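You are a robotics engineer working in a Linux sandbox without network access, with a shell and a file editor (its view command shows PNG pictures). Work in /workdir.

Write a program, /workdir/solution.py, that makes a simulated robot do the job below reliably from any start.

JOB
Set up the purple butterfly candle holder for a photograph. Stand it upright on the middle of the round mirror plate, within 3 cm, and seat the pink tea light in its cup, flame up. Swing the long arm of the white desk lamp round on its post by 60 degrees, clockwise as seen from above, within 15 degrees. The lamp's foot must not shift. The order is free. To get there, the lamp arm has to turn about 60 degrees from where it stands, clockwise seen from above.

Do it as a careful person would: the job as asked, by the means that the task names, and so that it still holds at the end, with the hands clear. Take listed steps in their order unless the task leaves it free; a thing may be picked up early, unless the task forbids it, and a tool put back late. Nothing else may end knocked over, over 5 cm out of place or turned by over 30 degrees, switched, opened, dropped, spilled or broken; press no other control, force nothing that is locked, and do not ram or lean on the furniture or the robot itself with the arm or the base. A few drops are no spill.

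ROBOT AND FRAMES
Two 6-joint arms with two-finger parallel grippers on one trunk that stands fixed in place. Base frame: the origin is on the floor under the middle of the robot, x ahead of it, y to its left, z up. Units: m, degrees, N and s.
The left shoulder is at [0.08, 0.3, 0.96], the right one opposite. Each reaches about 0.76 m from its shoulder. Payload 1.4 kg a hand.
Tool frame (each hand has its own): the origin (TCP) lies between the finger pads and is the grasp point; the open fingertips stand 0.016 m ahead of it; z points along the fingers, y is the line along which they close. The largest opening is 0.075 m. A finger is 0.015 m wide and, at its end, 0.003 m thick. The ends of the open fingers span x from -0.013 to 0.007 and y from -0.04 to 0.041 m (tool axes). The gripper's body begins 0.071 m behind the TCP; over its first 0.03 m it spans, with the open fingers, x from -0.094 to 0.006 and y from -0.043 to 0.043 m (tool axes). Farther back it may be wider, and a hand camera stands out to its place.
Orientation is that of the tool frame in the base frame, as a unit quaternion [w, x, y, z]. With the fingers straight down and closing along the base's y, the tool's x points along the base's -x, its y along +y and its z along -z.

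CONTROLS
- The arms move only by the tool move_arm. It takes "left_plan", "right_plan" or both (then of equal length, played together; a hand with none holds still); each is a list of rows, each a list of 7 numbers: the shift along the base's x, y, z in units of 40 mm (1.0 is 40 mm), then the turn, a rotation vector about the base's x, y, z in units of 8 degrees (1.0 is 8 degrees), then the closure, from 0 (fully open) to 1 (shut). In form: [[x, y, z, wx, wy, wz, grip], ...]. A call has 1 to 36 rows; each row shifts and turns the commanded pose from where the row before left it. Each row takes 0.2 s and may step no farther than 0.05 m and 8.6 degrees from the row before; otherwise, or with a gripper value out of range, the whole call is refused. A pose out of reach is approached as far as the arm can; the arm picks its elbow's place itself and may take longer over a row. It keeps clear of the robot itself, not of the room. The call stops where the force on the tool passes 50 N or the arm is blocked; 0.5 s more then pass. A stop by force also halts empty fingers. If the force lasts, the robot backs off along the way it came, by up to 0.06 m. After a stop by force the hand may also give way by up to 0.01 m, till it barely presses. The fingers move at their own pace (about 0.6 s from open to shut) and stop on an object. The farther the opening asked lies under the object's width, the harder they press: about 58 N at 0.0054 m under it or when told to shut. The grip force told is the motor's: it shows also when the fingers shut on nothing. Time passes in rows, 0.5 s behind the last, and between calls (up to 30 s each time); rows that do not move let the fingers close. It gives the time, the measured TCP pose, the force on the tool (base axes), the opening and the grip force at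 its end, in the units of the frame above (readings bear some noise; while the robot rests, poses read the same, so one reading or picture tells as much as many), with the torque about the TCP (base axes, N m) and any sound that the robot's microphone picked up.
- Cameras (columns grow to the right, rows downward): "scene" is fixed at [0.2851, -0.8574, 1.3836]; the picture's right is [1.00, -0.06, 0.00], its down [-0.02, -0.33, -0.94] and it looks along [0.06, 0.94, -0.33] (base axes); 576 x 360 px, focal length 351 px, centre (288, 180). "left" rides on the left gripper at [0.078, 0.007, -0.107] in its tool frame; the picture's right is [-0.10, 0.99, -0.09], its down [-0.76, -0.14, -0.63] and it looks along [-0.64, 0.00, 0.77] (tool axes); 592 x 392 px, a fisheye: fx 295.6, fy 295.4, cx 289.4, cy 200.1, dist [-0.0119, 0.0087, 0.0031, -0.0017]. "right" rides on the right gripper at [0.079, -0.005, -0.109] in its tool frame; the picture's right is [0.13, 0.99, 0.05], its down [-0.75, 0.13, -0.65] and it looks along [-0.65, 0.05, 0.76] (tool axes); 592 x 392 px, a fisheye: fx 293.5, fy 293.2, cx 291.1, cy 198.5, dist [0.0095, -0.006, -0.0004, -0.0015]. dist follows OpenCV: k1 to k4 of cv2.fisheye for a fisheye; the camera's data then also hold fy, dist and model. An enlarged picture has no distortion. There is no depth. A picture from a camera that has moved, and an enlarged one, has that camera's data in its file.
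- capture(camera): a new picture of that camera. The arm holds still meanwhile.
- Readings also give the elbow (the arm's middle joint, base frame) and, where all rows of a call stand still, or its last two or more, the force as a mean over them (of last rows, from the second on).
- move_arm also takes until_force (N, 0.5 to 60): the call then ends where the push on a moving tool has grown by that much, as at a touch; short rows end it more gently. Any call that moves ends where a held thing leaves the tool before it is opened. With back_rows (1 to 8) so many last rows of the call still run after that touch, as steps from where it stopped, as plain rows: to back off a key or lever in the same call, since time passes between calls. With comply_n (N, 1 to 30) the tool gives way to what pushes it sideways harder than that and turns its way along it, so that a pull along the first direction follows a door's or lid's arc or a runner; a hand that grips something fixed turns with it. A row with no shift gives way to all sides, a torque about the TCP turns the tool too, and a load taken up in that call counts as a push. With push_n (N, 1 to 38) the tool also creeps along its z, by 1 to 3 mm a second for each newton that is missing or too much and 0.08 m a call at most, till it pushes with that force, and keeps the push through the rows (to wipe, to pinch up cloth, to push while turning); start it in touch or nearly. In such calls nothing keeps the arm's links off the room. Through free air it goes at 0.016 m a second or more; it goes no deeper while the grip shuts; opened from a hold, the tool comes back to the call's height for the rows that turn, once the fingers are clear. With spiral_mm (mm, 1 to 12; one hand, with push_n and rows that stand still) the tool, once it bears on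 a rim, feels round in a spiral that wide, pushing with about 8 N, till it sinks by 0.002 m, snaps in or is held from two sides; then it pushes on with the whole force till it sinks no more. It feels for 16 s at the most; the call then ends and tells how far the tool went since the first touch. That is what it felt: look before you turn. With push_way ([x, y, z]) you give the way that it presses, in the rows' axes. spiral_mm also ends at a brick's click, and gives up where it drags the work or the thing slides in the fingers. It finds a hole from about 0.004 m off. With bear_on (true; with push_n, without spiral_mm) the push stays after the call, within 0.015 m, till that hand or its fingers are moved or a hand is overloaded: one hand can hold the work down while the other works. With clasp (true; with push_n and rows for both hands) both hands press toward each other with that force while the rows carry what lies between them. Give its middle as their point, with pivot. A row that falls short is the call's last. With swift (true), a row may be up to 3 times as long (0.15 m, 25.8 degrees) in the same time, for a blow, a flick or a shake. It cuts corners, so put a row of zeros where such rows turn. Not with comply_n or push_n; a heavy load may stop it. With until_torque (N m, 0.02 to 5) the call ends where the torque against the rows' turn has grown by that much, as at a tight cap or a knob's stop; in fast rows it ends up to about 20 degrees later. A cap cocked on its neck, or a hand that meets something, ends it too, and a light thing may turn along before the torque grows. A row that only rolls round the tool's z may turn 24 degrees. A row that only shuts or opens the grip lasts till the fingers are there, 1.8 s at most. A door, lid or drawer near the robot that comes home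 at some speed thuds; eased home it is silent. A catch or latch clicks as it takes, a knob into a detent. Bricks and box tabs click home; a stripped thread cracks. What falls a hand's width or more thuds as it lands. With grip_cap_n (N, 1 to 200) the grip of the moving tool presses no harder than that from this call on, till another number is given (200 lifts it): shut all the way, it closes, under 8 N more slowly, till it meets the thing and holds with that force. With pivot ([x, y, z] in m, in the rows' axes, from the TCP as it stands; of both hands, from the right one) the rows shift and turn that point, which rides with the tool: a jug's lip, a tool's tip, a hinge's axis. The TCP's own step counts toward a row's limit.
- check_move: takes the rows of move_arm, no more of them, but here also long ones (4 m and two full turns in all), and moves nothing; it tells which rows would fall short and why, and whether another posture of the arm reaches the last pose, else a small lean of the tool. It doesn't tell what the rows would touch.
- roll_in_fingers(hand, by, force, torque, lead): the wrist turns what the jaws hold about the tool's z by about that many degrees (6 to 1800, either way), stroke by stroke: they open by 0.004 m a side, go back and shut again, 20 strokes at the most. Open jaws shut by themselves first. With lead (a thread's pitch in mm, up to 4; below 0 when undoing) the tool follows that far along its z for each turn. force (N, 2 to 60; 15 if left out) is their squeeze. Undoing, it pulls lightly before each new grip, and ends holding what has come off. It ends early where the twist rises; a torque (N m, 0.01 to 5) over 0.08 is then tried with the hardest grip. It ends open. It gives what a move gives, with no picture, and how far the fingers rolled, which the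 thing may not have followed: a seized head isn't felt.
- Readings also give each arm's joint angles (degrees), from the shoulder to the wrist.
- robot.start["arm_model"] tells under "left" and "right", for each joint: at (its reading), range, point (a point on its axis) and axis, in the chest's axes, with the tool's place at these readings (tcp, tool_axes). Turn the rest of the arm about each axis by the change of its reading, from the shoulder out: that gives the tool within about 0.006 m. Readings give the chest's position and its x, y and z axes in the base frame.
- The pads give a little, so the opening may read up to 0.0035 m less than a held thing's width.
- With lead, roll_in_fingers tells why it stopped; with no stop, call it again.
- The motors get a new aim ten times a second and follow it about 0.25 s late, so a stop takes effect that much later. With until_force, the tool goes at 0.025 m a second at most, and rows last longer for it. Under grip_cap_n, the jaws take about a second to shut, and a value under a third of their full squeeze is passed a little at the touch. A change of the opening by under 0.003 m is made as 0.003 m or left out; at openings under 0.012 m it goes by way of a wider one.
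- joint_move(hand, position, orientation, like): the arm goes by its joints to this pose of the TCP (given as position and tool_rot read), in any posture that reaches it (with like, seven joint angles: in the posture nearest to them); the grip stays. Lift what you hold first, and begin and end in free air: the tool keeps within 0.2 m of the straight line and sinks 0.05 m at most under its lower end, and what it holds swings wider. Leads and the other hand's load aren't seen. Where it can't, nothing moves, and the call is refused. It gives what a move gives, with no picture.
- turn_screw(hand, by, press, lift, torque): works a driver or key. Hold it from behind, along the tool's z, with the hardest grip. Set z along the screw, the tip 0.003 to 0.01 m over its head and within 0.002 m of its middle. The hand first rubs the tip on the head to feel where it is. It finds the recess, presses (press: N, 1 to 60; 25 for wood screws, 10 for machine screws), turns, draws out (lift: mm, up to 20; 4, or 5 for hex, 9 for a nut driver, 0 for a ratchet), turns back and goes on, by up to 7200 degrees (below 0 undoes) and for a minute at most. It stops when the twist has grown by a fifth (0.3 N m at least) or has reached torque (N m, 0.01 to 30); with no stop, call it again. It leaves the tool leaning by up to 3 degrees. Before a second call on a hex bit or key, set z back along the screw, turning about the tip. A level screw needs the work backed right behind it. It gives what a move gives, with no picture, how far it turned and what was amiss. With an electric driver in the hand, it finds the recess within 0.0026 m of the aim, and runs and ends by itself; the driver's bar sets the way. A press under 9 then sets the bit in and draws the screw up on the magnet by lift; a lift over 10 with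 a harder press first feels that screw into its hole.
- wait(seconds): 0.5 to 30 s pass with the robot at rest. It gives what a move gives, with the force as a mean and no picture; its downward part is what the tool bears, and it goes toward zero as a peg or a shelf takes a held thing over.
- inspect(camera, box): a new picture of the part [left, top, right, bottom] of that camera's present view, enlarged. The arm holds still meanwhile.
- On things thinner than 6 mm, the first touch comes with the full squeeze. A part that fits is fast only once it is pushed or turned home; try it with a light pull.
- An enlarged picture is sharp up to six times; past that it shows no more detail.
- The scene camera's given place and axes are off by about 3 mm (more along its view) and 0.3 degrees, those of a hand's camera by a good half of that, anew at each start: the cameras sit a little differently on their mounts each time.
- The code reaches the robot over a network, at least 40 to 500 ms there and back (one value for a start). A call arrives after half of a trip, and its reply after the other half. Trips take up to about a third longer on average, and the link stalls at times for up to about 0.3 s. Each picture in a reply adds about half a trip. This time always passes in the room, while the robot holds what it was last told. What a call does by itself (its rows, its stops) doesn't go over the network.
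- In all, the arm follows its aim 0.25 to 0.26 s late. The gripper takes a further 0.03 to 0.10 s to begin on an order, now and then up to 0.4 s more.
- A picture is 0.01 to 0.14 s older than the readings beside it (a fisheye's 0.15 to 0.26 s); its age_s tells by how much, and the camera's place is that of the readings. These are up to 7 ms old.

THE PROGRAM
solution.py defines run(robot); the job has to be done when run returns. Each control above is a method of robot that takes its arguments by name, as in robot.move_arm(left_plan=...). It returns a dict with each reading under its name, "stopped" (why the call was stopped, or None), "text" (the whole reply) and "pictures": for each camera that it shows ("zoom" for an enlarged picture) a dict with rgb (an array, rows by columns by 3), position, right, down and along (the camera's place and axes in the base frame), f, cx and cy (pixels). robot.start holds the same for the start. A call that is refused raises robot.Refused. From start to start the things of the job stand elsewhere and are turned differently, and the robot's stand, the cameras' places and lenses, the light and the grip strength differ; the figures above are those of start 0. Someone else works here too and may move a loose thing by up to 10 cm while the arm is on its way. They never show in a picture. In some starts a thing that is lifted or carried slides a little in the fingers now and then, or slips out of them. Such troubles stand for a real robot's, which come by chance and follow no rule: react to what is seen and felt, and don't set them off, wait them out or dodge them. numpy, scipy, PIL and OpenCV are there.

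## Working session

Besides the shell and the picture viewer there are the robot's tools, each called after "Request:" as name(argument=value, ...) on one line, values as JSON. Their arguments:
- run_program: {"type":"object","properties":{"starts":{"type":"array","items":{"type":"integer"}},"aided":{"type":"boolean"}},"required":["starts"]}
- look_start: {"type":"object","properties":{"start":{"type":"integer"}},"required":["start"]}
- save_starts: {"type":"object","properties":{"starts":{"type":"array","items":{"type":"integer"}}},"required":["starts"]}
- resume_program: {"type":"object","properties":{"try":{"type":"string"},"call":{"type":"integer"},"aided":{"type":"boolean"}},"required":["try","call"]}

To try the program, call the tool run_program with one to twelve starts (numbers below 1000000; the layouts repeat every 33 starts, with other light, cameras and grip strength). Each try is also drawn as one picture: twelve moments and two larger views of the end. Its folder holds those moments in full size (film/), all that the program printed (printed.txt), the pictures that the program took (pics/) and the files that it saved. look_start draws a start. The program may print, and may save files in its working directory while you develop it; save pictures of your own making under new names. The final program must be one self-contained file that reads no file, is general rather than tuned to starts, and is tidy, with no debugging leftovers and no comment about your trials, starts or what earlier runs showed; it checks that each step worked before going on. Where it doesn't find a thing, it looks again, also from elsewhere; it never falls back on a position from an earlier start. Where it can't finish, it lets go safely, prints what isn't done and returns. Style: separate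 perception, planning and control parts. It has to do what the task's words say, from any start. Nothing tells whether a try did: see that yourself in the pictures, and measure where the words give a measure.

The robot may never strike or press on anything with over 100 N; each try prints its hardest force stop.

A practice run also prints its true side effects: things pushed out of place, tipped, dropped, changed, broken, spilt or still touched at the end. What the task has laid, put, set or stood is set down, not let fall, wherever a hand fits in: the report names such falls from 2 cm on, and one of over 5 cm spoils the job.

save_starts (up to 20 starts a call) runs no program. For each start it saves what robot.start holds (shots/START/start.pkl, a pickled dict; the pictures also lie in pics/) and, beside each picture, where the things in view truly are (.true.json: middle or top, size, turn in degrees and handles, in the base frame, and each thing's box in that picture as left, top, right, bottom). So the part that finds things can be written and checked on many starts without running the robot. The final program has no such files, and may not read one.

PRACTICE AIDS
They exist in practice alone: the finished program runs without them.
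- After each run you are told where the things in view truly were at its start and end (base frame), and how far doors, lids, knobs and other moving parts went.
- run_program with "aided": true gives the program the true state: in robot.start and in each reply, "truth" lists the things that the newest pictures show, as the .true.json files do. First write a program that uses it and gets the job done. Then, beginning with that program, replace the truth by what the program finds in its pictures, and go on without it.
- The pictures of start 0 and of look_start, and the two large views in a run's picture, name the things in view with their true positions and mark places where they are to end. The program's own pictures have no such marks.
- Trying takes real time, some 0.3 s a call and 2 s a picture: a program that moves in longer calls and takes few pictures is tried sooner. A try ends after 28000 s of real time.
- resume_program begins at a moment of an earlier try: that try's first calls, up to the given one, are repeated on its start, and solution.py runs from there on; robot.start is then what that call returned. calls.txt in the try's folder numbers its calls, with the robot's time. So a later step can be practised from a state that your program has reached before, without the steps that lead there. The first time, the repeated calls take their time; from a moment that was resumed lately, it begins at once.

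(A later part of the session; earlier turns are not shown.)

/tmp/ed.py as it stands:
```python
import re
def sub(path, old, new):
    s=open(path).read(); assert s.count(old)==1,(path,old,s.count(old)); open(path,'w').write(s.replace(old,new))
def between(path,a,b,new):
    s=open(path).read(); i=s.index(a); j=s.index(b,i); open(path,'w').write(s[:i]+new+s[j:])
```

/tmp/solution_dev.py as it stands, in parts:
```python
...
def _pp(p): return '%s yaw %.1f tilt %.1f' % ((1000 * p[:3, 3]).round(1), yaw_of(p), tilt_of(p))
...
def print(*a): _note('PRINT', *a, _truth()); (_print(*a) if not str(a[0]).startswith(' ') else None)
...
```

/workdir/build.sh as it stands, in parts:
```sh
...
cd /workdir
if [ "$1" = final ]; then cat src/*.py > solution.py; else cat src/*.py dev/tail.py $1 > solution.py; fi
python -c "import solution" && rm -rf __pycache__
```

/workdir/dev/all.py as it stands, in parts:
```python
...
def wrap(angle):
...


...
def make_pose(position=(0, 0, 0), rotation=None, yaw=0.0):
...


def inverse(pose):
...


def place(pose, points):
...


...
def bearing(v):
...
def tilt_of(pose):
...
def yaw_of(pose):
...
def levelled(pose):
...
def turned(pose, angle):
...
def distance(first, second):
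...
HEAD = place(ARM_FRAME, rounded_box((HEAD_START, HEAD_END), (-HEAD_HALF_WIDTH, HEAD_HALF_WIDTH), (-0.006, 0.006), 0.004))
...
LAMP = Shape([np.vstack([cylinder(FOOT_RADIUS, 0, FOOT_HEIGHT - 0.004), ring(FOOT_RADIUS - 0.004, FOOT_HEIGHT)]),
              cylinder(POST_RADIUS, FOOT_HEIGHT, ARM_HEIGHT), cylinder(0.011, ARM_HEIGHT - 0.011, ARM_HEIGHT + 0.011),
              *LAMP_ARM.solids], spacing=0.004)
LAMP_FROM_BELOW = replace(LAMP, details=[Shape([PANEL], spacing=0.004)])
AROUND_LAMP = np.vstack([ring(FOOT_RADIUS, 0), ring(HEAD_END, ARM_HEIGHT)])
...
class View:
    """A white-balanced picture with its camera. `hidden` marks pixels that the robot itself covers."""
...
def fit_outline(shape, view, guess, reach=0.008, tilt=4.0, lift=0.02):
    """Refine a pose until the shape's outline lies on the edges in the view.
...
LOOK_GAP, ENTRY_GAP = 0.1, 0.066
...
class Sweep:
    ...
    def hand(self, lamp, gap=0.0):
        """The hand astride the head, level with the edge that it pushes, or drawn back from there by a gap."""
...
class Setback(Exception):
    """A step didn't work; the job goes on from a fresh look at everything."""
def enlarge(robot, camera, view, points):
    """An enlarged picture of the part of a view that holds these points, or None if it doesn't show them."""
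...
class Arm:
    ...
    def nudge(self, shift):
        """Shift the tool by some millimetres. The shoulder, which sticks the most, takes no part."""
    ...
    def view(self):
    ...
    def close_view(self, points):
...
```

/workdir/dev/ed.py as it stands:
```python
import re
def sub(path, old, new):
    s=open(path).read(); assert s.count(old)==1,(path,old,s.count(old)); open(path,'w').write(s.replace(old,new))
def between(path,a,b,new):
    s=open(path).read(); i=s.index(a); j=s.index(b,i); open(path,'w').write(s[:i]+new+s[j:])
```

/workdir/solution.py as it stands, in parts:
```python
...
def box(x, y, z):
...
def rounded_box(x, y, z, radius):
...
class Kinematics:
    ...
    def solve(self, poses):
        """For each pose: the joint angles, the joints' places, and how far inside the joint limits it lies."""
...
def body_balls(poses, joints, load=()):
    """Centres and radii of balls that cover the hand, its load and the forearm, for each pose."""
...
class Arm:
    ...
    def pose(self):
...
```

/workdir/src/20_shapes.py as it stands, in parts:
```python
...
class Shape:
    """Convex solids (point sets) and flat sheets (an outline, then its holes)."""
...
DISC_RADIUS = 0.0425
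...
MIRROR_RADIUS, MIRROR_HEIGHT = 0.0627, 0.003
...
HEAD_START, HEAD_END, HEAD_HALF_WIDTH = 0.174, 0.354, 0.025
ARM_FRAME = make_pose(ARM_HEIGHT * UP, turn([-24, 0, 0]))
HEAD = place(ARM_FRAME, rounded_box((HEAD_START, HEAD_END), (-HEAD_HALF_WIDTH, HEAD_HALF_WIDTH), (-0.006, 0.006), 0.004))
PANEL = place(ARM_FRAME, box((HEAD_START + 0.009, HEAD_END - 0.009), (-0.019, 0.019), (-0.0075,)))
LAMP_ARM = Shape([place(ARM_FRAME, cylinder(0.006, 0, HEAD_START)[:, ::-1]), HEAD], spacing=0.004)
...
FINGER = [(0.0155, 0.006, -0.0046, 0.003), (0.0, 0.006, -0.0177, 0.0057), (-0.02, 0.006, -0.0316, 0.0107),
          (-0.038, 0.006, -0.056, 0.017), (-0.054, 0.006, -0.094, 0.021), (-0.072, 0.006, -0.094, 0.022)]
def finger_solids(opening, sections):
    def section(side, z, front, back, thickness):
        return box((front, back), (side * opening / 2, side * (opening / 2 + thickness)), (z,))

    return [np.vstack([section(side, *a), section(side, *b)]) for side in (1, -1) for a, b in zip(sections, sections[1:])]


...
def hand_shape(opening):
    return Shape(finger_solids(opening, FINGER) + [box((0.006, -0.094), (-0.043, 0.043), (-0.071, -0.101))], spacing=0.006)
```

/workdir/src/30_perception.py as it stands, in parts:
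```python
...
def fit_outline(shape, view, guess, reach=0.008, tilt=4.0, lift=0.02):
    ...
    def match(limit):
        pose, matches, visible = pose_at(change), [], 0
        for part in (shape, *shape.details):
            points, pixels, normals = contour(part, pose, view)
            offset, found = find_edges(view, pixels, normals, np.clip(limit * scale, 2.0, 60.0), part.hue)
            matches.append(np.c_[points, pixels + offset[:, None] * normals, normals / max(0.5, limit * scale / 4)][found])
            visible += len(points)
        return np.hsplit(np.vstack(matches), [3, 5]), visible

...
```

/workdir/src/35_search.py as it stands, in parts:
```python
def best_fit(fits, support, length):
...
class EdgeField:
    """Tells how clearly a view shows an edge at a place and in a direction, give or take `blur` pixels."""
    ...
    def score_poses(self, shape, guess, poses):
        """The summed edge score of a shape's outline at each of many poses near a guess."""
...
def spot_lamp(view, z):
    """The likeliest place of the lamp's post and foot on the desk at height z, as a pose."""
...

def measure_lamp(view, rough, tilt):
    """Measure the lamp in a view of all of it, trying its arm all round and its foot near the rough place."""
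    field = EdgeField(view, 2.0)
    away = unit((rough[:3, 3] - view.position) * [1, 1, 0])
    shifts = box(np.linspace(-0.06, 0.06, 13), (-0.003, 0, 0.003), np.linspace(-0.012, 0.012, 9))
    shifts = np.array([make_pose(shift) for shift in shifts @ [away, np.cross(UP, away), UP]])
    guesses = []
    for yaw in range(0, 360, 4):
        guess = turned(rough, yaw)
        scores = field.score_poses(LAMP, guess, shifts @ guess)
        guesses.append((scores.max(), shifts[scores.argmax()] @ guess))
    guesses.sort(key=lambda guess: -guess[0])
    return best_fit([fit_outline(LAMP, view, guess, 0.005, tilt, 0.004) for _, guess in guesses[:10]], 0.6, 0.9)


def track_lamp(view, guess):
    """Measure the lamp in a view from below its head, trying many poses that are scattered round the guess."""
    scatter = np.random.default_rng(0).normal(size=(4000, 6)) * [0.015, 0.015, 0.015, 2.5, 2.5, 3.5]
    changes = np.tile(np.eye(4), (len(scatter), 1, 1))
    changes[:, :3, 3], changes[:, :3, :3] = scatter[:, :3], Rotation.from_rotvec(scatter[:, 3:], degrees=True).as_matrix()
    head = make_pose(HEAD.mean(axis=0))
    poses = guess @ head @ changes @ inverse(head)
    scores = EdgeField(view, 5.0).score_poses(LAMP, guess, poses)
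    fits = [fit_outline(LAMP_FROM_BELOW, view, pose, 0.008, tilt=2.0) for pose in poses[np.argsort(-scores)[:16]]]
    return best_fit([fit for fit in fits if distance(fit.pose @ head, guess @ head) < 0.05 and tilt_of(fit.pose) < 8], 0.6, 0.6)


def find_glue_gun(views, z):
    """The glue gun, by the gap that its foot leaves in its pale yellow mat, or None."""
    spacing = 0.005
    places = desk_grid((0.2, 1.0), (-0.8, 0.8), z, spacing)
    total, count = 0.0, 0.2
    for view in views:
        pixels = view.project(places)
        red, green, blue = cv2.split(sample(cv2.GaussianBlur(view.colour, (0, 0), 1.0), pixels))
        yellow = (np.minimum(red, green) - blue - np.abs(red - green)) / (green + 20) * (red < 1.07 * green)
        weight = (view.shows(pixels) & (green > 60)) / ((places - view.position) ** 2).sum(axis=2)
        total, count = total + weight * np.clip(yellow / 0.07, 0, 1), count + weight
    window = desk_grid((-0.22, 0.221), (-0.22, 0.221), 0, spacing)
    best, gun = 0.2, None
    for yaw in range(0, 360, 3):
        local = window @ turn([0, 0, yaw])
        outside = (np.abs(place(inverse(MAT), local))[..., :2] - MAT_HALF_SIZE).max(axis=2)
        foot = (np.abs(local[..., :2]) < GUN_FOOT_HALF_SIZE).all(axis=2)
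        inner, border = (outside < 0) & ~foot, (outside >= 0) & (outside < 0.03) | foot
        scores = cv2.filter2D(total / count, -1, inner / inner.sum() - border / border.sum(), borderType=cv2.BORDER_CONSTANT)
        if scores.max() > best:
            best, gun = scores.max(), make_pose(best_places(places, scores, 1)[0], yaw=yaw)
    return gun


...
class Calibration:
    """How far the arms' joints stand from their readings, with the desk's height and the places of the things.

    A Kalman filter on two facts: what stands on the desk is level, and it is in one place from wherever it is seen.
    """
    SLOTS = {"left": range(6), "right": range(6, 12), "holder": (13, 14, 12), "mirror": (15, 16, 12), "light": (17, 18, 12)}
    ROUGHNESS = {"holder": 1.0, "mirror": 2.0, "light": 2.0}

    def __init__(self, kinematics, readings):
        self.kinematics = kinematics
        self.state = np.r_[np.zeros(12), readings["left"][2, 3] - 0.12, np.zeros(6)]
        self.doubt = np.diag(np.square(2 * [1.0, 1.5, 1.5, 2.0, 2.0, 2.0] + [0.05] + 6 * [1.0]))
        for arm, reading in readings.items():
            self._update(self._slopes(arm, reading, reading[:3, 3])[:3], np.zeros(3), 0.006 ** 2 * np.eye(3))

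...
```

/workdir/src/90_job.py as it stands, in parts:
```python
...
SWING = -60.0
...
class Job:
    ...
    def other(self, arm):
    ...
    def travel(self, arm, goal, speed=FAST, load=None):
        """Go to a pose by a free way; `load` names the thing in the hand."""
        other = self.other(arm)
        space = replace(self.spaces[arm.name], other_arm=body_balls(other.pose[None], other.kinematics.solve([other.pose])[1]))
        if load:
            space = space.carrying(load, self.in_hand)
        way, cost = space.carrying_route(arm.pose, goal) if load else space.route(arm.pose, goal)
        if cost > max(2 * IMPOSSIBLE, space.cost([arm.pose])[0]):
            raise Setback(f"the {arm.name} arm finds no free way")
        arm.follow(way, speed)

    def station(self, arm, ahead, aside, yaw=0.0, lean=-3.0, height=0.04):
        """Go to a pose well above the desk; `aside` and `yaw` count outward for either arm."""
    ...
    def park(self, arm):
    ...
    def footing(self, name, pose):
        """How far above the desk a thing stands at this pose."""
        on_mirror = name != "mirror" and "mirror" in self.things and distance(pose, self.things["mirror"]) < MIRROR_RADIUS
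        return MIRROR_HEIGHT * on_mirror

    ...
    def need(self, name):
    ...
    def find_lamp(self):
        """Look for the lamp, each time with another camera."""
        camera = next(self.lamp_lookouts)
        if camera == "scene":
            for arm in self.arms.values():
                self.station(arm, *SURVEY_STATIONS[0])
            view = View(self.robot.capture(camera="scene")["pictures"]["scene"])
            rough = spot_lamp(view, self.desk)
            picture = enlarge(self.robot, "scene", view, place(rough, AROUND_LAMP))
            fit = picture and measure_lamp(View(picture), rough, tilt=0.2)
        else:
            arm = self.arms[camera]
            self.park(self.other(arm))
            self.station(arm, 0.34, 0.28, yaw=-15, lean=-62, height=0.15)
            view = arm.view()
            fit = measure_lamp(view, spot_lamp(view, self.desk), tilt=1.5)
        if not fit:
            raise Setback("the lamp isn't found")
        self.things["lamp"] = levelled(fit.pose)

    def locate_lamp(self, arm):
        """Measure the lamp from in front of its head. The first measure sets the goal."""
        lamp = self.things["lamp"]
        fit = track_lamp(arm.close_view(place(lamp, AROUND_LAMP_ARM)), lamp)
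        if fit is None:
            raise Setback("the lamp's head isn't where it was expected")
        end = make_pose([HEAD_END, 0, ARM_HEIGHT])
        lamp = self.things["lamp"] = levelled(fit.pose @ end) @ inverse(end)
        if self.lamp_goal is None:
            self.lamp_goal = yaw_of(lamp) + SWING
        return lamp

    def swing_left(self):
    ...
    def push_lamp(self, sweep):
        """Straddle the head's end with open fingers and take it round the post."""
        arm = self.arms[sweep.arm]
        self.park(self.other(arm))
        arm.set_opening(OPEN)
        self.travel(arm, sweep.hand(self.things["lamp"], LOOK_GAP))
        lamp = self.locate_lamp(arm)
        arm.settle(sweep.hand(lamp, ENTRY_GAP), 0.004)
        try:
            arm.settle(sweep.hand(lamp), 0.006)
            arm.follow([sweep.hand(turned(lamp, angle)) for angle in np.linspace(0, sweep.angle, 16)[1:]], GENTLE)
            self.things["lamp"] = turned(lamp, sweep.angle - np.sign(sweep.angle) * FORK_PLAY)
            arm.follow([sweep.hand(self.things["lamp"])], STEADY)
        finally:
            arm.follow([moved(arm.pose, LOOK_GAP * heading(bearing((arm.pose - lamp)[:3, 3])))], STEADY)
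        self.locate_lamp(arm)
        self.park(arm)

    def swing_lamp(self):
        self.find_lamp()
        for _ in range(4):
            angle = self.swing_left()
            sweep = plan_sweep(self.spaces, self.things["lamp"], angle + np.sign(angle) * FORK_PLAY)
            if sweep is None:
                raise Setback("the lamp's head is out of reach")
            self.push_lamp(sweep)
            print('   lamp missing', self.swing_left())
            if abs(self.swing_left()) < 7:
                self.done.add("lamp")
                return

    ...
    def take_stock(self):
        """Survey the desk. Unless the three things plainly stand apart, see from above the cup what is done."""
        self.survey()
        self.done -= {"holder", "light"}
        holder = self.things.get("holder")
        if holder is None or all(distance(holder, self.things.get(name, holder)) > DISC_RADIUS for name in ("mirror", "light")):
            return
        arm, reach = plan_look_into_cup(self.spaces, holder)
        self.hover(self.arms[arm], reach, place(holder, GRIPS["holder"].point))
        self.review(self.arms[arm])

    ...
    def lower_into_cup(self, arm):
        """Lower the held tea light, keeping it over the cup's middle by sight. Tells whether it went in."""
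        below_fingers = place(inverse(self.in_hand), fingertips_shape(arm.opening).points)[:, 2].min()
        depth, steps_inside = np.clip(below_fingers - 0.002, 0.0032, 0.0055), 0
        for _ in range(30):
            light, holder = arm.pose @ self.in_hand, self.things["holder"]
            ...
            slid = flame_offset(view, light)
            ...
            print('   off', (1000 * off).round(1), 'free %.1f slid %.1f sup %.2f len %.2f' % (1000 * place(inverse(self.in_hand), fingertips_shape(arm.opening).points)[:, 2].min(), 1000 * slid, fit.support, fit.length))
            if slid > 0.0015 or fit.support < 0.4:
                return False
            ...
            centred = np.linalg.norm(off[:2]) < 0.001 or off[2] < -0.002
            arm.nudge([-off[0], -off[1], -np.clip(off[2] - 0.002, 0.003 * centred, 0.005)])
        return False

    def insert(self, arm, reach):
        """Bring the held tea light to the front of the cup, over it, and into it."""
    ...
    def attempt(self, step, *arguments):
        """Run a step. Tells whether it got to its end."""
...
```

View /workdir/dev/m.png

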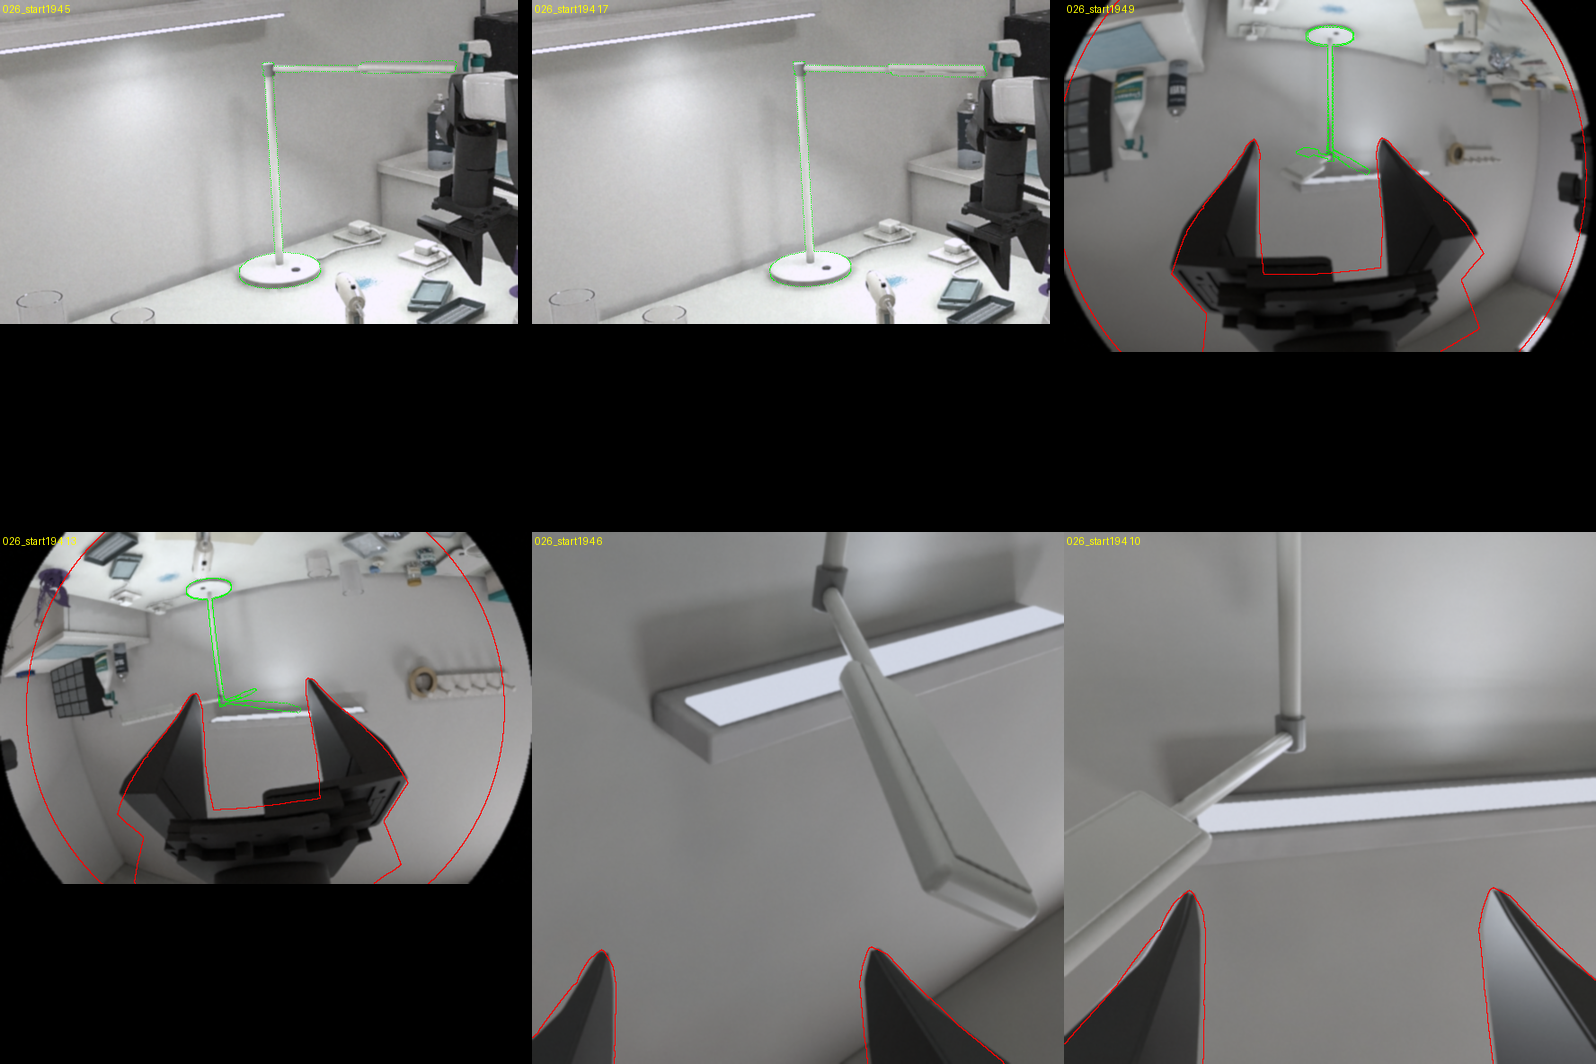

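```bash
cd /workdir && cat > /tmp/e.py <<'EOF'
import sys; sys.path.insert(0,'dev')
from ed import *
sub('src/90_job.py','''        depth, steps_inside = np.clip(below_fingers - 0.002, 0.0032, 0.0055), 0
''','''        depth = np.clip(below_fingers - 0.002, 0.0032, 0.0055)
        steps_inside = steps_at_rim = 0
''')
sub('src/90_job.py','''            arm.nudge([-off[0], -off[1], -np.clip(off[2] - 0.002, 0.003 * centred, 0.005)])
''','''            steps_at_rim = 0 if centred or off[2] > 0.004 else steps_at_rim + 1
            # A light that rests on the rim drags the holder along, so it is lifted if it doesn't get centred.
            sink = np.clip(off[2] - 0.002, 0.003 * centred, 0.005) if steps_at_rim < 3 else -0.003
            arm.nudge([-off[0], -off[1], -sink])
''')
between('src/90_job.py','''            rough = spot_lamp(view, self.desk)
''','''        if not fit:
            raise Setback("the lamp isn't found")''','''            rough = spot_lamp(view, self.desk)
            picture = enlarge(self.robot, "scene", view, place(rough, AROUND_LAMP))
            fit = picture and measure_lamp(View(picture), rough, tilt=0.2)
        else:
            arm = self.arms[camera]
            self.park(self.other(arm))
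            self.station(arm, 0.34, 0.28, yaw=-15, lean=-72, height=0.12)
            rough = spot_lamp(arm.view(), self.desk)
            fit = measure_lamp(arm.close_view(place(rough, AROUND_LAMP)), rough, tilt=1.5)
''')
between('src/35_search.py','def track_lamp','''

def find_glue_gun''','''def track_lamp(view, guess):
    """Measure the lamp in a view from below its head, trying many poses that are scattered round the guess."""
    scatter = np.random.default_rng(0).normal(size=(3000, 6)) * [0.015, 0.015, 0.015, 2.5, 2.5, 3.5]
    changes = np.tile(np.eye(4), (len(scatter), 1, 1))
    changes[:, :3, 3] = scatter[:, :3]
    changes[:, :3, :3] = Rotation.from_rotvec(scatter[:, 3:], degrees=True).as_matrix()
    field, head = EdgeField(view, 5.0), make_pose(HEAD.mean(axis=0))
    fits = []
    for yaw in (0, 5, -5, 10, -10, 15, -15):
        poses = turned(guess, yaw) @ head @ changes @ inverse(head)
        scores = field.score_poses(LAMP, turned(guess, yaw), poses)
        fits += [fit_outline(LAMP_FROM_BELOW, view, pose, 0.008, tilt=2.0) for pose in poses[np.argsort(-scores)[:12]]]
        if best_fit(fits, 0.85, 0.9):
            break
    return best_fit([fit for fit in fits if distance(fit.pose, guess) < 0.1 and tilt_of(fit.pose) < 8], 0.6, 0.6)
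''')
sub('src/90_job.py','''        self.travel(arm, sweep.hand(self.things["lamp"], LOOK_GAP))
        lamp = self.locate_lamp(arm)
''','''        expected = self.things["lamp"]
        self.travel(arm, sweep.hand(expected, LOOK_GAP))
        lamp = self.locate_lamp(arm)
        if abs(wrap(yaw_of(lamp) - yaw_of(expected))) > 5:
            return
        if self.lamp_goal is None:
            self.lamp_goal = yaw_of(lamp) + SWING
''')
sub('src/90_job.py','''        lamp = self.things["lamp"] = levelled(fit.pose @ end) @ inverse(end)
        if self.lamp_goal is None:
            self.lamp_goal = yaw_of(lamp) + SWING
        return lamp
''','''        self.things["lamp"] = levelled(fit.pose @ end) @ inverse(end)
        return self.things["lamp"]
''')
sub('src/90_job.py',' The first measure sets the goal.','')
sub('src/90_job.py','''take it round the post."""''','''take it round the post, if it stands as planned for."""''')
sub('src/90_job.py','''        for _ in range(4):
            angle =''','''        for _ in range(6):
            angle =''')
EOF
python /tmp/e.py && cat > dev/x_look.py <<'EOF'

def _work(self):
    self.attempt(self.get_ready)
    for _ in range(3):
        if self.attempt(self.find_lamp): print('lamp', _pp(self.things['lamp']))
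    a = _S['truth']['lamp arm']; print('true', a['pivot'], bearing(np.subtract(a['centre'], a['pivot'])).round(1))
Job.work = _work
EOF
./build.sh dev/x_look.py; cat dev/lampt.py | head -30
```

```text
import pickle,sys,numpy as np
for run in sys.argv[1:]:
    L=pickle.load(open(f'/workdir/runs/{run}/log.pkl','rb')); last=None; print(run)
    for i,e in enumerate(L):
        T=e['truth'].get('lamp arm')
        if not T: continue
        s=(T['pivot'],T['handles'][0],T['now'])
        est=[(c['name'],np.round(c['result'][:3,3]*1000),round(np.degrees(np.arctan2(c['result'][1,0],c['result'][0,0]))%360,1)) for c in e['calls'] if c['name'] in('track_lamp','measure_lamp') and c['result'] is not None]
        if s!=last or (est and i<14):
            d=np.array(s[1])-s[0]; b=np.degrees(np.arctan2(d[1],d[0]))%360; print('  ',i,s,'bearing %.1f foot %.1f'%(b-1.3,b-s[2]),*[' '.join(map(str,x)) for x in est]); last=s
```

Request:
run_program(starts=[194,168,160,143], aided=true)

```text
start 194: the program ran to its end; ended at 34 s after 18 calls; force stops 0; side effects: none; picture: runs/027_start194/film.png
truly, at the start (base frame, m): plain butterfly candle holder middle [0.49, -0.262, 0.817], turned -109.0 degrees; mirror candle plate top [0.361, 0.065, 0.766], turned -14.0 degrees; pink battery tea light middle [0.295, 0.237, 0.782], turned -77.0 degrees; plain holder cup top [0.497, -0.265, 0.767], turned -101.0 degrees; lamp arm middle [0.748, -0.15, 1.175], turned to 50.0 degrees (shut -60.0, open 60.0); hot glue stick middle [0.506, 0.268, 0.767], turned 72.0 degrees; hot glue stick middle [0.52, 0.169, 0.876], turned -32.0 degrees; hot glue stick middle [0.552, 0.303, 0.767], turned 89.0 degrees; glue gun switch middle [0.537, 0.158, 0.896], slid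 to 0.0 (shut 0.0, open 0.007); cordless glue gun middle [0.569, 0.138, 0.828], turned -32.0 degrees; glue gun trigger middle [0.553, 0.148, 0.841], slid to -0.0 (shut 0.0, open 0.008); silicone glue mat middle [0.585, 0.17, 0.764], turned -130.0 degrees; mirror candle plate middle [0.361, 0.065, 0.765], turned -14.0 degrees; hot glue stick middle [0.509, -0.068, 0.768], turned -87.0 degrees; hot glue stick middle [0.522, -0.069, 0.768], turned -87.0 degrees; glue stick tray middle [0.523, -0.067, 0.771], turned -87.0 degrees
truly, at the end (base frame, m): plain butterfly candle holder middle [0.49, -0.262, 0.817], turned -109.0 degrees; mirror candle plate top [0.361, 0.065, 0.766], turned -14.0 degrees; pink battery tea light middle [0.295, 0.237, 0.782], turned -77.0 degrees; plain holder cup top [0.497, -0.265, 0.767], turned -101.0 degrees; lamp arm middle [0.748, -0.15, 1.175], turned to 50.0 degrees (shut -60.0, open 60.0); hot glue stick middle [0.52, 0.169, 0.876], turned -32.0 degrees; glue gun switch middle [0.537, 0.158, 0.896], slid to 0.0 (shut 0.0, open 0.007); glue gun trigger middle [0.553, 0.148, 0.841], slid to -0.0 (shut 0.0, open 0.008); cordless glue gun middle [0.569, 0.138, 0.828], turned -32.0 degrees; hot glue stick middle [0.506, 0.268, 0.767], turned 72.0 degrees; mirror candle plate middle [0.361, 0.065, 0.765], turned -14.0 degrees; hot glue stick middle [0.552, 0.303, 0.767], turned 89.0 degrees; silicone glue mat middle [0.585, 0.17, 0.764], turned -130.0 degrees; hot glue stick middle [0.509, -0.068, 0.768], turned -87.0 degrees
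truly, parts that move: lamp arm turns from -60 (shut) to 60 (open) degrees: 50 at the start, 50 to 50 on the way, 50 at the end; glue gun switch slides from 0 (shut) to 7 (open) mm: 0 at the start, 0 to 0 on the way, 0 at the end; glue gun trigger slides from 0 (shut) to 8 (open) mm: -0 at the start, -0 to -0 on the way, -0 at the end
lamp [945.3 -29.8 774.3] yaw -145.6 tilt 0.0
lamp [935.2 -25.2 758.6] yaw -146.1 tilt 0.0
lamp [937.9 -24.8 744.5] yaw -147.6 tilt 0.0
true [0.933, -0.024, 1.175] -145.7

start 168: the program ran to its end; ended at 36 s after 18 calls; force stops 0; side effects: none; picture: runs/027_start168/film.png
truly, at the start (base frame, m): plain butterfly candle holder middle [0.46, 0.102, 0.815], turned -58.0 degrees; mirror candle plate top [0.29, 0.302, 0.764], turned -119.0 degrees; pink battery tea light middle [0.212, 0.389, 0.78], turned -99.0 degrees; plain holder cup top [0.467, 0.107, 0.765], turned -50.0 degrees; lamp arm middle [0.666, 0.385, 1.173], turned to 50.0 degrees (shut -60.0, open 60.0); hot glue stick middle [0.426, 0.268, 0.767], turned -61.0 degrees; glue stick tray middle [0.437, 0.274, 0.77], turned -61.0 degrees; hot glue stick middle [0.438, 0.272, 0.767], turned -61.0 degrees; hot glue stick middle [0.45, 0.276, 0.767], turned -61.0 degrees; hot glue stick middle [0.391, 0.463, 0.874], turned 67.0 degrees; mirror candle plate middle [0.29, 0.302, 0.763], turned -119.0 degrees; glue gun charger middle [0.531, 0.294, 0.772], turned -35.0 degrees; glue gun switch middle [0.399, 0.482, 0.894], slid to 0.0 (shut 0.0, open 0.007); cordless glue gun middle [0.414, 0.517, 0.827], turned 67.0 degrees; silicone glue mat middle [0.379, 0.527, 0.762], turned -31.0 degrees; glue gun charger cord middle [0.667, 0.27,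 0.77]
truly, at the end (base frame, m): plain butterfly candle holder middle [0.46, 0.102, 0.815], turned -58.0 degrees; mirror candle plate top [0.29, 0.302, 0.764], turned -119.0 degrees; pink battery tea light middle [0.212, 0.389, 0.78], turned -99.0 degrees; plain holder cup top [0.467, 0.107, 0.765], turned -50.0 degrees; lamp arm middle [0.666, 0.385, 1.173], turned to 50.0 degrees (shut -60.0, open 60.0); hot glue stick middle [0.391, 0.463, 0.874], turned 67.0 degrees; mirror candle plate middle [0.29, 0.302, 0.763], turned -119.0 degrees; hot glue stick middle [0.426, 0.268, 0.767], turned -61.0 degrees; hot glue stick middle [0.438, 0.272, 0.767], turned -61.0 degrees; glue stick tray middle [0.437, 0.274, 0.77], turned -61.0 degrees; hot glue stick middle [0.45, 0.276, 0.767], turned -61.0 degrees; cordless glue gun middle [0.414, 0.517, 0.827], turned 67.0 degrees; glue gun charger middle [0.531, 0.294, 0.772], turned -35.0 degrees; silicone glue mat middle [0.379, 0.527, 0.762], turned -31.0 degrees
truly, parts that move: lamp arm turns from -60 (shut) to 60 (open) degrees: 50 at the start, 50 to 50 on the way, 50 at the end; glue gun switch slides from 0 (shut) to 7 (open) mm: 0 at the start, 0 to 0 on the way, 0 at the end; glue gun trigger slides from 0 (shut) to 8 (open) mm: -0 at the start, -0 to -0 on the way, -0 at the end
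lamp [730.  607.9 761.5] yaw -105.3 tilt 0.0
lamp [781.  689.7 772.8] yaw -135.5 tilt 0.0
Setback: the lamp isn't found.
true [0.722, 0.602, 1.173] -104.5

start 160: the program ran to its end; ended at 34 s after 18 calls; force stops 0; side effects: none; picture: runs/027_start160/film.png
truly, at the start (base frame, m): plain butterfly candle holder middle [0.373, -0.11, 0.808], turned -97.0 degrees; mirror candle plate top [0.358, 0.025, 0.757], turned 113.0 degrees; pink battery tea light middle [0.404, 0.231, 0.773], turned -122.0 degrees; plain holder cup top [0.381, -0.111, 0.758], turned -89.0 degrees; lamp arm middle [0.766, -0.049, 1.166], turned to 50.0 degrees (shut -60.0, open 60.0); hot glue stick middle [0.485, 0.348, 0.758], turned 171.0 degrees; hot glue stick middle [0.598, 0.228, 0.867], turned 3.0 degrees; hot glue stick middle [0.569, 0.379, 0.759], turned 135.0 degrees; glue gun switch middle [0.618, 0.229, 0.887], slid to 0.0 (shut 0.0, open 0.007); cordless glue gun middle [0.656, 0.231, 0.82], turned 3.0 degrees; glue gun trigger middle [0.638, 0.23, 0.832], slid to -0.0 (shut 0.0, open 0.008); silicone glue mat middle [0.651, 0.267, 0.755], turned -94.0 degrees; mirror candle plate middle [0.358, 0.025, 0.756], turned 113.0 degrees; hot glue stick middle [0.51, -0.014, 0.76], turned -75.0 degrees; hot glue stick middle [0.522, -0.013, 0.76], turned -75.0 degrees; glue stick tray middle [0.522, -0.01, 0.763], turned -75.0 degrees
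truly, at the end (base frame, m): plain butterfly candle holder middle [0.373, -0.11, 0.808], turned -97.0 degrees; mirror candle plate top [0.358, 0.025, 0.757], turned 113.0 degrees; pink battery tea light middle [0.404, 0.231, 0.773], turned -122.0 degrees; plain holder cup top [0.381, -0.111, 0.758], turned -89.0 degrees; lamp arm middle [0.766, -0.049, 1.166], turned to 50.0 degrees (shut -60.0, open 60.0); hot glue stick middle [0.598, 0.228, 0.867], turned 3.0 degrees; glue gun switch middle [0.618, 0.229, 0.887], slid to 0.0 (shut 0.0, open 0.007); hot glue stick middle [0.485, 0.348, 0.758], turned 171.0 degrees; glue gun trigger middle [0.638, 0.23, 0.832], slid to -0.0 (shut 0.0, open 0.008); cordless glue gun middle [0.656, 0.231, 0.82], turned 3.0 degrees; mirror candle plate middle [0.358, 0.025, 0.756], turned 113.0 degrees; hot glue stick middle [0.569, 0.379, 0.759], turned 135.0 degrees
truly, parts that move: lamp arm turns from -60 (shut) to 60 (open) degrees: 50 at the start, 50 to 50 on the way, 50 at the end; glue gun switch slides from 0 (shut) to 7 (open) mm: 0 at the start, 0 to 0 on the way, 0 at the end; glue gun trigger slides from 0 (shut) to 8 (open) mm: -0 at the start, -0 to -0 on the way, -0 at the end
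lamp [943.2  86.8 756. ] yaw -142.8 tilt 0.0
Setback: the lamp isn't found.
Setback: the lamp isn't found.
true [0.94, 0.091, 1.166] -141.2

start 143: the program ran to its end; ended at 35 s after 18 calls; force stops 0; side effects: none; picture: runs/027_start143/film.png
truly, at the start (base frame, m): plain butterfly candle holder middle [0.309, -0.166, 0.813], turned -75.0 degrees; mirror candle plate top [0.224, 0.031, 0.762], turned 144.0 degrees; pink battery tea light middle [0.198, 0.205, 0.778], turned -119.0 degrees; plain holder cup top [0.317, -0.163, 0.763], turned -67.0 degrees; lamp arm middle [0.654, -0.173, 1.171], turned to 50.0 degrees (shut -60.0, open 60.0); hot glue stick middle [0.482, 0.299, 0.763], turned 143.0 degrees; hot glue stick middle [0.466, 0.247, 0.764], turned 114.0 degrees; glue gun charger middle [0.508, -0.164, 0.77], turned -43.0 degrees; glue gun charger cord middle [0.606, -0.248, 0.768]; hot glue stick middle [0.389, -0.078, 0.765], turned -63.0 degrees; hot glue stick middle [0.4, -0.075, 0.765], turned -63.0 degrees; glue stick tray middle [0.4, -0.073, 0.769], turned -63.0 degrees; hot glue stick middle [0.412, -0.071, 0.765], turned -63.0 degrees; silicone glue mat middle [0.511, 0.107, 0.76], turned -72.0 degrees; glue gun switch middle [0.496, 0.059, 0.892], slid to 0.0 (shut 0.0, open 0.007); hot glue stick middle [0.478, 0.051, 0.872], turned 26.0 degrees
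truly, at the end (base frame, m): plain butterfly candle holder middle [0.309, -0.166, 0.813], turned -75.0 degrees; mirror candle plate top [0.224, 0.031, 0.762], turned 144.0 degrees; pink battery tea light middle [0.198, 0.205, 0.778], turned -119.0 degrees; plain holder cup top [0.317, -0.163, 0.763], turned -67.0 degrees; lamp arm middle [0.654, -0.173, 1.171], turned to 50.0 degrees (shut -60.0, open 60.0); glue gun switch middle [0.496, 0.059, 0.892], slid to 0.0 (shut 0.0, open 0.007); hot glue stick middle [0.478, 0.051, 0.872], turned 26.0 degrees; hot glue stick middle [0.466, 0.247, 0.764], turned 114.0 degrees; hot glue stick middle [0.482, 0.299, 0.763], turned 143.0 degrees; glue gun trigger middle [0.514, 0.068, 0.837], slid to -0.0 (shut 0.0, open 0.008); cordless glue gun middle [0.53, 0.076, 0.825], turned 26.0 degrees; hot glue stick middle [0.389, -0.078, 0.765], turned -63.0 degrees; hot glue stick middle [0.4, -0.075, 0.765], turned -63.0 degrees; glue stick tray middle [0.4, -0.073, 0.769], turned -63.0 degrees; hot glue stick middle [0.412, -0.071, 0.765], turned -63.0 degrees; glue gun charger middle [0.508, -0.164, 0.77], turned -43.0 degrees
truly, parts that move: lamp arm turns from -60 (shut) to 60 (open) degrees: 50 at the start, 50 to 50 on the way, 50 at the end; glue gun switch slides from 0 (shut) to 7 (open) mm: 0 at the start, 0 to 0 on the way, 0 at the end; glue gun trigger slides from 0 (shut) to 8 (open) mm: -0 at the start, -0 to -0 on the way, -0 at the end
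lamp [841.1 -58.9 759.2] yaw -148.3 tilt 0.0
lamp [861.3 -62.3 766.6] yaw -147.0 tilt 0.0
lamp [841.4 -56.6 751.4] yaw -149.6 tilt 0.0
true [0.845, -0.056, 1.171] -148.5
```

```bash
cd /workdir && grep -hE " (spot|measure)_lamp" runs/027_start168/trace.txt runs/027_start160/trace.txt | cut -c1-110; cd dev && python fits.py 4 0.7 027_start168:7,9 027_start160:7,9
```

```text
   10      spot_lamp 4 0.4s [728.  620.  761.2] yaw 0.0 tilt 0.0
   10      measure_lamp 5 4.1s [730.  607.9 761.5] yaw -105.3 tilt 0.2 sup 0.93 len 1.88
   24      spot_lamp 6 1.4s [806.  734.  761.2] yaw 0.0 tilt 0.0
   24      measure_lamp 7 4.7s [781.  689.7 772.8] yaw -135.5 tilt 1.6 sup 0.69 len 1.46
   35      spot_lamp 8 1.4s [986.  764.  761.2] yaw 0.0 tilt 0.0
   35      measure_lamp 9 5.2s None
   10      spot_lamp 4 0.4s [968.   62.  747.9] yaw 0.0 tilt 0.0
   10      measure_lamp 5 6.4s [943.2  86.8 756. ] yaw -142.8 tilt 0.1 sup 0.84 len 1.70
   23      spot_lamp 6 0.6s [980.  122.  747.9] yaw 0.0 tilt 0.0
   23      measure_lamp 7 6.7s None
   34      spot_lamp 8 0.7s [1106.    44.   747.9] yaw 0.0 tilt 0.0
   34      measure_lamp 9 5.3s None
```

View /workdir/dev/m.png

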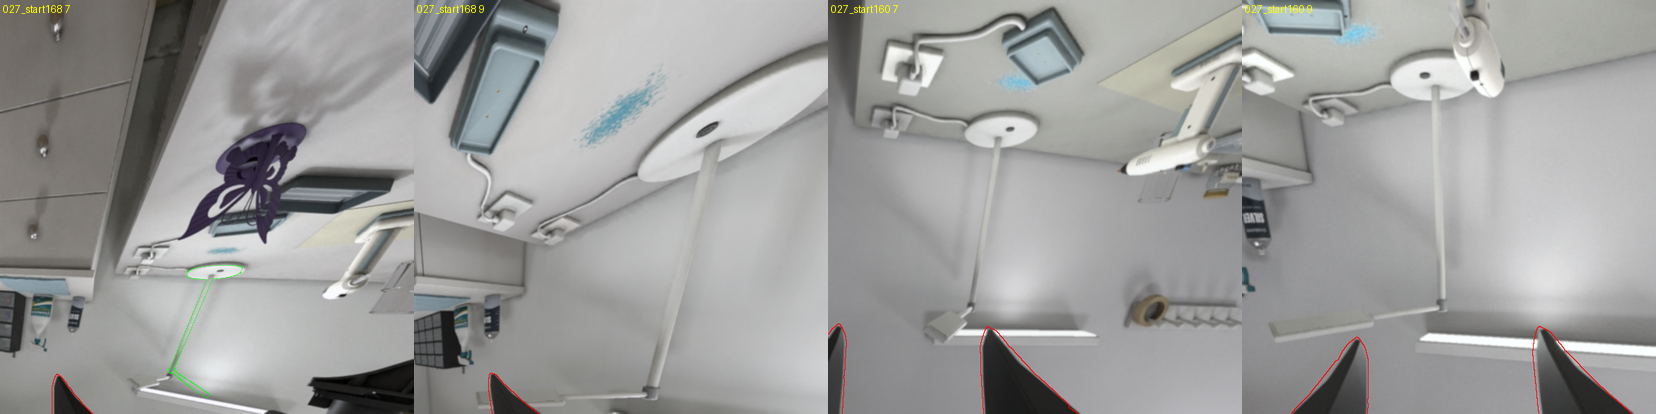

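```bash
cd /workdir && grep -hE " measure_lamp" runs/02[2-7]_*/trace.txt | grep -o "sup 0...." | sort | uniq -c | tr '\n' ' ' | tr -s ' '; echo; grep -hE " measure_lamp [79]" runs/027_start1{94,43}/trace.txt | cut -c1-100; cat src/*.py > /tmp/plain.py; cat > /tmp/w.py <<'EOF'
import pickle,sys,numpy as np,cv2,glob,time
sys.path.insert(0,'/tmp')
import plain as S
from multiprocessing import Pool
def one(d):
    rng=np.random.default_rng(int(d.split('start')[1])); L=pickle.load(open(d+'/log.pkl','rb')); o=[]
    for i,e in enumerate(L):
        for c in e['calls']:
            if c['name']!='track_lamp': continue
            v=S.View(e['pic']); v.pose=c['pose']; v.hidden=np.unpackbits(c['hidden'])[:v.hidden.size].reshape(v.hidden.shape)>0; g=c['args'][0]
            for dy in ((0,rng.choice([-1,1])*rng.uniform(8,14)) if i==6 else (0,)):
                f=S.track_lamp(v,S.turned(g,dy)); r=c['result']; E=[S.HEAD_END,0,S.ARM_HEIGHT]
                o.append('%d%s '%(i,'*' if dy else '')+('None' if f is None else '%.0f s%.2f'%(S.yaw_of(f.pose),f.support) if r is None else '%.1f %.0fmm s%.2f'%(S.wrap(S.yaw_of(f.pose)-S.yaw_of(r)),1000*np.linalg.norm(S.place(f.pose,E)-S.place(r,E)),f.support)))
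    return d[-3:]+' | '+' | '.join(o)
cv2.setNumThreads(1)
with Pool(2) as p:
    for s in p.imap(one,sorted(glob.glob('runs/02[36]_*'))): print(s)
EOF
time OMP_NUM_THREADS=1 python /tmp/w.py
```

```text
 1 sup 0.64 1 sup 0.66 1 sup 0.69 1 sup 0.75 1 sup 0.79 1 sup 0.80 3 sup 0.81 1 sup 0.82 3 sup 0.83 6 sup 0.84 3 sup 0.85 2 sup 0.86 5 sup 0.87 3 sup 0.88 2 sup 0.90 1 sup 0.91 2 sup 0.92 4 sup 0.93 
   22      measure_lamp 7 6.7s [935.2 -25.2 758.6] yaw -146.1 tilt 0.2 sup 0.75 len 1.50
   33      measure_lamp 9 5.3s [937.9 -24.8 744.5] yaw -147.6 tilt 0.7 sup 0.79 len 1.62
   23      measure_lamp 7 6.9s [861.3 -62.3 766.6] yaw -147.0 tilt 3.3 sup 0.83 len 1.70
   34      measure_lamp 9 5.4s [841.4 -56.6 751.4] yaw -149.6 tilt 0.6 sup 0.84 len 1.74
142 | 6 0.0 0mm s0.94 | 6* 0.0 1mm s0.96 | 7 0.0 0mm s0.89 | 8 0.0 0mm s0.85 | 9 0.0 0mm s0.89
143 | 6 0.0 0mm s0.91 | 6* -0.0 0mm s0.91 | 7 0.0 0mm s0.93 | 8 0.0 0mm s0.90 | 9 0.0 0mm s0.95
144 | 6 0.0 0mm s0.94 | 6* 0.0 0mm s0.95 | 7 0.1 5mm s0.90 | 8 0.0 0mm s0.85 | 9 0.0 0mm s0.94
149 | 6 0.0 0mm s0.93 | 6* -0.0 0mm s0.93 | 7 0.0 0mm s0.89 | 8 0.0 0mm s0.88 | 9 0.0 0mm s0.97
150 | 6 0.0 0mm s0.83 | 6* 0.0 2mm s0.83 | 7 0.0 0mm s0.91 | 8 0.0 0mm s0.89 | 9 0.0 0mm s0.95
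152 | 6 -0.0 11mm s0.86 | 6* -0.0 11mm s0.86 | 7 0.0 0mm s0.90 | 8 0.0 0mm s0.93 | 9 0.0 0mm s0.95
154 | 6 0.0 0mm s0.88 | 6* 0.0 1mm s0.90 | 7 0.0 1mm s0.88 | 8 0.0 0mm s0.89 | 9 0.0 0mm s0.88
156 | 6 0.0 0mm s0.97 | 6* -0.0 0mm s0.95 | 7 -0.0 1mm s0.88 | 8 0.0 0mm s0.91 | 9 0.0 0mm s0.94
158 | 6 0.0 0mm s0.89 | 6* 0.0 0mm s0.89 | 7 -0.0 0mm s0.83 | 8 0.0 0mm s0.97 | 9 0.0 0mm s0.94
160 | 6 0.0 0mm s0.91 | 6* -0.0 2mm s0.87 | 7 -0.0 0mm s0.87 | 8 0.0 0mm s0.89 | 9 -0.0 1mm s0.84
163 | 6 -0.1 8mm s0.87 | 6* -0.1 7mm s0.89 | 7 0.0 0mm s0.89 | 8 0.0 0mm s0.96 | 9 0.1 11mm s0.92
143 | 6 -0.0 0mm s0.91 | 6* -0.1 2mm s0.91 | 7 -0.0 1mm s0.91 | 8 0.0 0mm s0.88 | 9 -0.0 0mm s0.95
166 | 6 0.0 0mm s0.87 | 6* 0.0 0mm s0.87 | 7 0.0 0mm s0.91 | 8 0.0 0mm s0.90 | 9 0.0 0mm s0.90
167 | 6 0.0 0mm s0.94 | 6* 0.0 0mm s0.95 | 7 -0.0 0mm s0.88 | 8 0.0 0mm s0.96 | 9 0.0 0mm s0.91
168 | 6 0.1 3mm s0.94 | 6* 0.0 9mm s0.89 | 7 0.0 0mm s0.93
186 | 6 -0.0 0mm s0.91 | 6* 0.0 0mm s0.92 | 7 0.0 0mm s0.87 | 8 0.2 8mm s0.84 | 9 0.0 0mm s0.93
194 | 6 -146 s0.84 | 6* -145 s0.73 | 10 -147 s0.89 | 18 -0.0 0mm s0.87 | 19 -0.0 1mm s0.85 | 20 0.0 0mm s0.92 | 21 0.0 0mm s0.94
195 | 6 0.0 0mm s0.88 | 6* 0.0 1mm s0.89 | 7 -0.0 3mm s0.87 | 8 -0.0 0mm s0.93 | 9 0.0 0mm s0.93
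197 | 6 0.0 0mm s0.89 | 6* -0.0 0mm s0.88 | 7 0.0 0mm s0.89 | 8 0.0 0mm s0.95 | 9 0.0 0mm s0.89
real	1m20.319s
user	2m30.404s
sys	0m2.862s
```

```bash
cd /workdir && cat > /tmp/e.py <<'EOF'
import sys,re; sys.path.insert(0,'dev')
from ed import *
sub('src/35_search.py','def measure_lamp(view, rough, tilt):','def measure_lamp(view, rough, tilt, support):')
sub('src/35_search.py','''    return best_fit([fit_outline(LAMP, view, guess, 0.005, tilt, 0.004) for _, guess in guesses[:10]], 0.6, 0.9)''','''    return best_fit([fit_outline(LAMP, view, guess, 0.005, tilt, 0.004) for _, guess in guesses[:10]], support, 0.9)''')
sub('src/90_job.py','tilt=0.2)','tilt=0.2, support=0.6)')
sub('src/90_job.py','rough, tilt=1.5)','rough, tilt=1.5, support=0.73)')
s=open('src/90_job.py').read(); s=re.sub(r" +print\('   .*\n",'',s); open('src/90_job.py','w').write(s)
sub('src/20_shapes.py','''HEAD = place(ARM_FRAME, rounded_box((HEAD_START, HEAD_END), (-HEAD_HALF_WIDTH, HEAD_HALF_WIDTH), (-0.006, 0.006), 0.004))''','''HEAD = place(ARM_FRAME, rounded_box((HEAD_START, HEAD_END), (-HEAD_HALF_WIDTH, HEAD_HALF_WIDTH), (-0.006, 0.006),
                                    radius=0.004))''')
sub('src/20_shapes.py','''section(side, *b)]) for side in (1, -1) for a, b in zip(sections, sections[1:])]''','''section(side, *b)])
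            for side in (1, -1) for a, b in zip(sections, sections[1:])]''')
sub('src/20_shapes.py','''    return Shape(finger_solids(opening, FINGER) + [box((0.006, -0.094), (-0.043, 0.043), (-0.071, -0.101))], spacing=0.006)''','''    body = box((0.006, -0.094), (-0.043, 0.043), (-0.071, -0.101))
    return Shape(finger_solids(opening, FINGER) + [body], spacing=0.006)''')
sub('src/30_perception.py','''            matches.append(np.c_[points, pixels + offset[:, None] * normals, normals / max(0.5, limit * scale / 4)][found])''','''            edges = pixels + offset[:, None] * normals
            matches.append(np.c_[points, edges, normals / max(0.5, limit * scale / 4)][found])''')
sub('src/35_search.py','''        scores = cv2.filter2D(total / count, -1, inner / inner.sum() - border / border.sum(), borderType=cv2.BORDER_CONSTANT)''','''        pattern = inner / inner.sum() - border / border.sum()
        scores = cv2.filter2D(total / count, -1, pattern, borderType=cv2.BORDER_CONSTANT)''')
sub('src/35_search.py','''"right": range(6, 12), "holder"''','''"right": range(6, 12),
             "holder"''')
sub('src/90_job.py','''        space = replace(self.spaces[arm.name], other_arm=body_balls(other.pose[None], other.kinematics.solve([other.pose])[1]))''','''        _, joints, _ = other.kinematics.solve([other.pose])
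        space = replace(self.spaces[arm.name], other_arm=body_balls(other.pose[None], joints))''')
sub('src/90_job.py','''        on_mirror = name != "mirror" and "mirror" in self.things and distance(pose, self.things["mirror"]) < MIRROR_RADIUS
        return MIRROR_HEIGHT * on_mirror''','''        if name == "mirror" or "mirror" not in self.things:
            return 0.0
        return MIRROR_HEIGHT * (distance(pose, self.things["mirror"]) < MIRROR_RADIUS)''')
sub('src/90_job.py','''        holder = self.things.get("holder")
        if holder is None or all(distance(holder, self.things.get(name, holder)) > DISC_RADIUS for name in ("mirror", "light")):
''','''        holder = self.need("holder")
        if all(distance(holder, self.things.get(name, holder)) > DISC_RADIUS for name in ("mirror", "light")):
''')
EOF
python /tmp/e.py; cat > dev/inject.py <<'EOF'
s=open('/workdir/solution.py').read()
a="            if slid > 0.0015"
assert s.count(a)==1
s=s.replace(a,"            print('   off', (1000 * off).round(1), 'free %.1f slid %.1f sup %.2f len %.2f' % (1000 * below_fingers, 1000 * slid, fit.support, fit.length))\n"+a)
open('/workdir/solution.py','w').write(s)
EOF
sed -i 's#dev/tail.py $1 > solution.py;#dev/tail.py $1 > solution.py; python dev/inject.py;#' build.sh; ./build.sh; awk 'length>120 {print FILENAME": "FNR": "$0}' src/*.py; python - <<'EOF'
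import re,glob
s=''.join(open(f).read() for f in sorted(glob.glob('/workdir/src/*.py')))
names=set(re.findall(r'def (\w+)',s))|set(re.findall(r'\b([A-Z][A-Z_]{2,})\b',s))
print([n for n in names if len(re.findall(r'\b'+n+r'\b',s))<2 and 'cv2.'+n not in s])
EOF
```

```text
src/55_plan.py: 151: GRIPS = {"holder": Grip((CUP_X, 0, 0.0125), 2 * CUP_RADIUS, 0.03), "light": Grip((0, 0, 0.0155), 2 * LIGHT_RADIUS, 0.036)}
src/55_plan.py: 209:     """The ways of taking a thing to one of the goals, each a pose and a cost; `into` is the holder, if it is the goal."""
src/55_plan.py: 220:                 put = plan_reach(space.without(name, "holder"), end, yaws_at_cup(into, lean), lean, BEFORE_CUP * into[:3, 0])
src/55_plan.py: 275:     return best_transfer(spaces, name, [(make_pose(spot, yaw=yaw_of(things[name])), (spot[1] / 0.08) ** 2 + 10 * spot[0])
['run']
```

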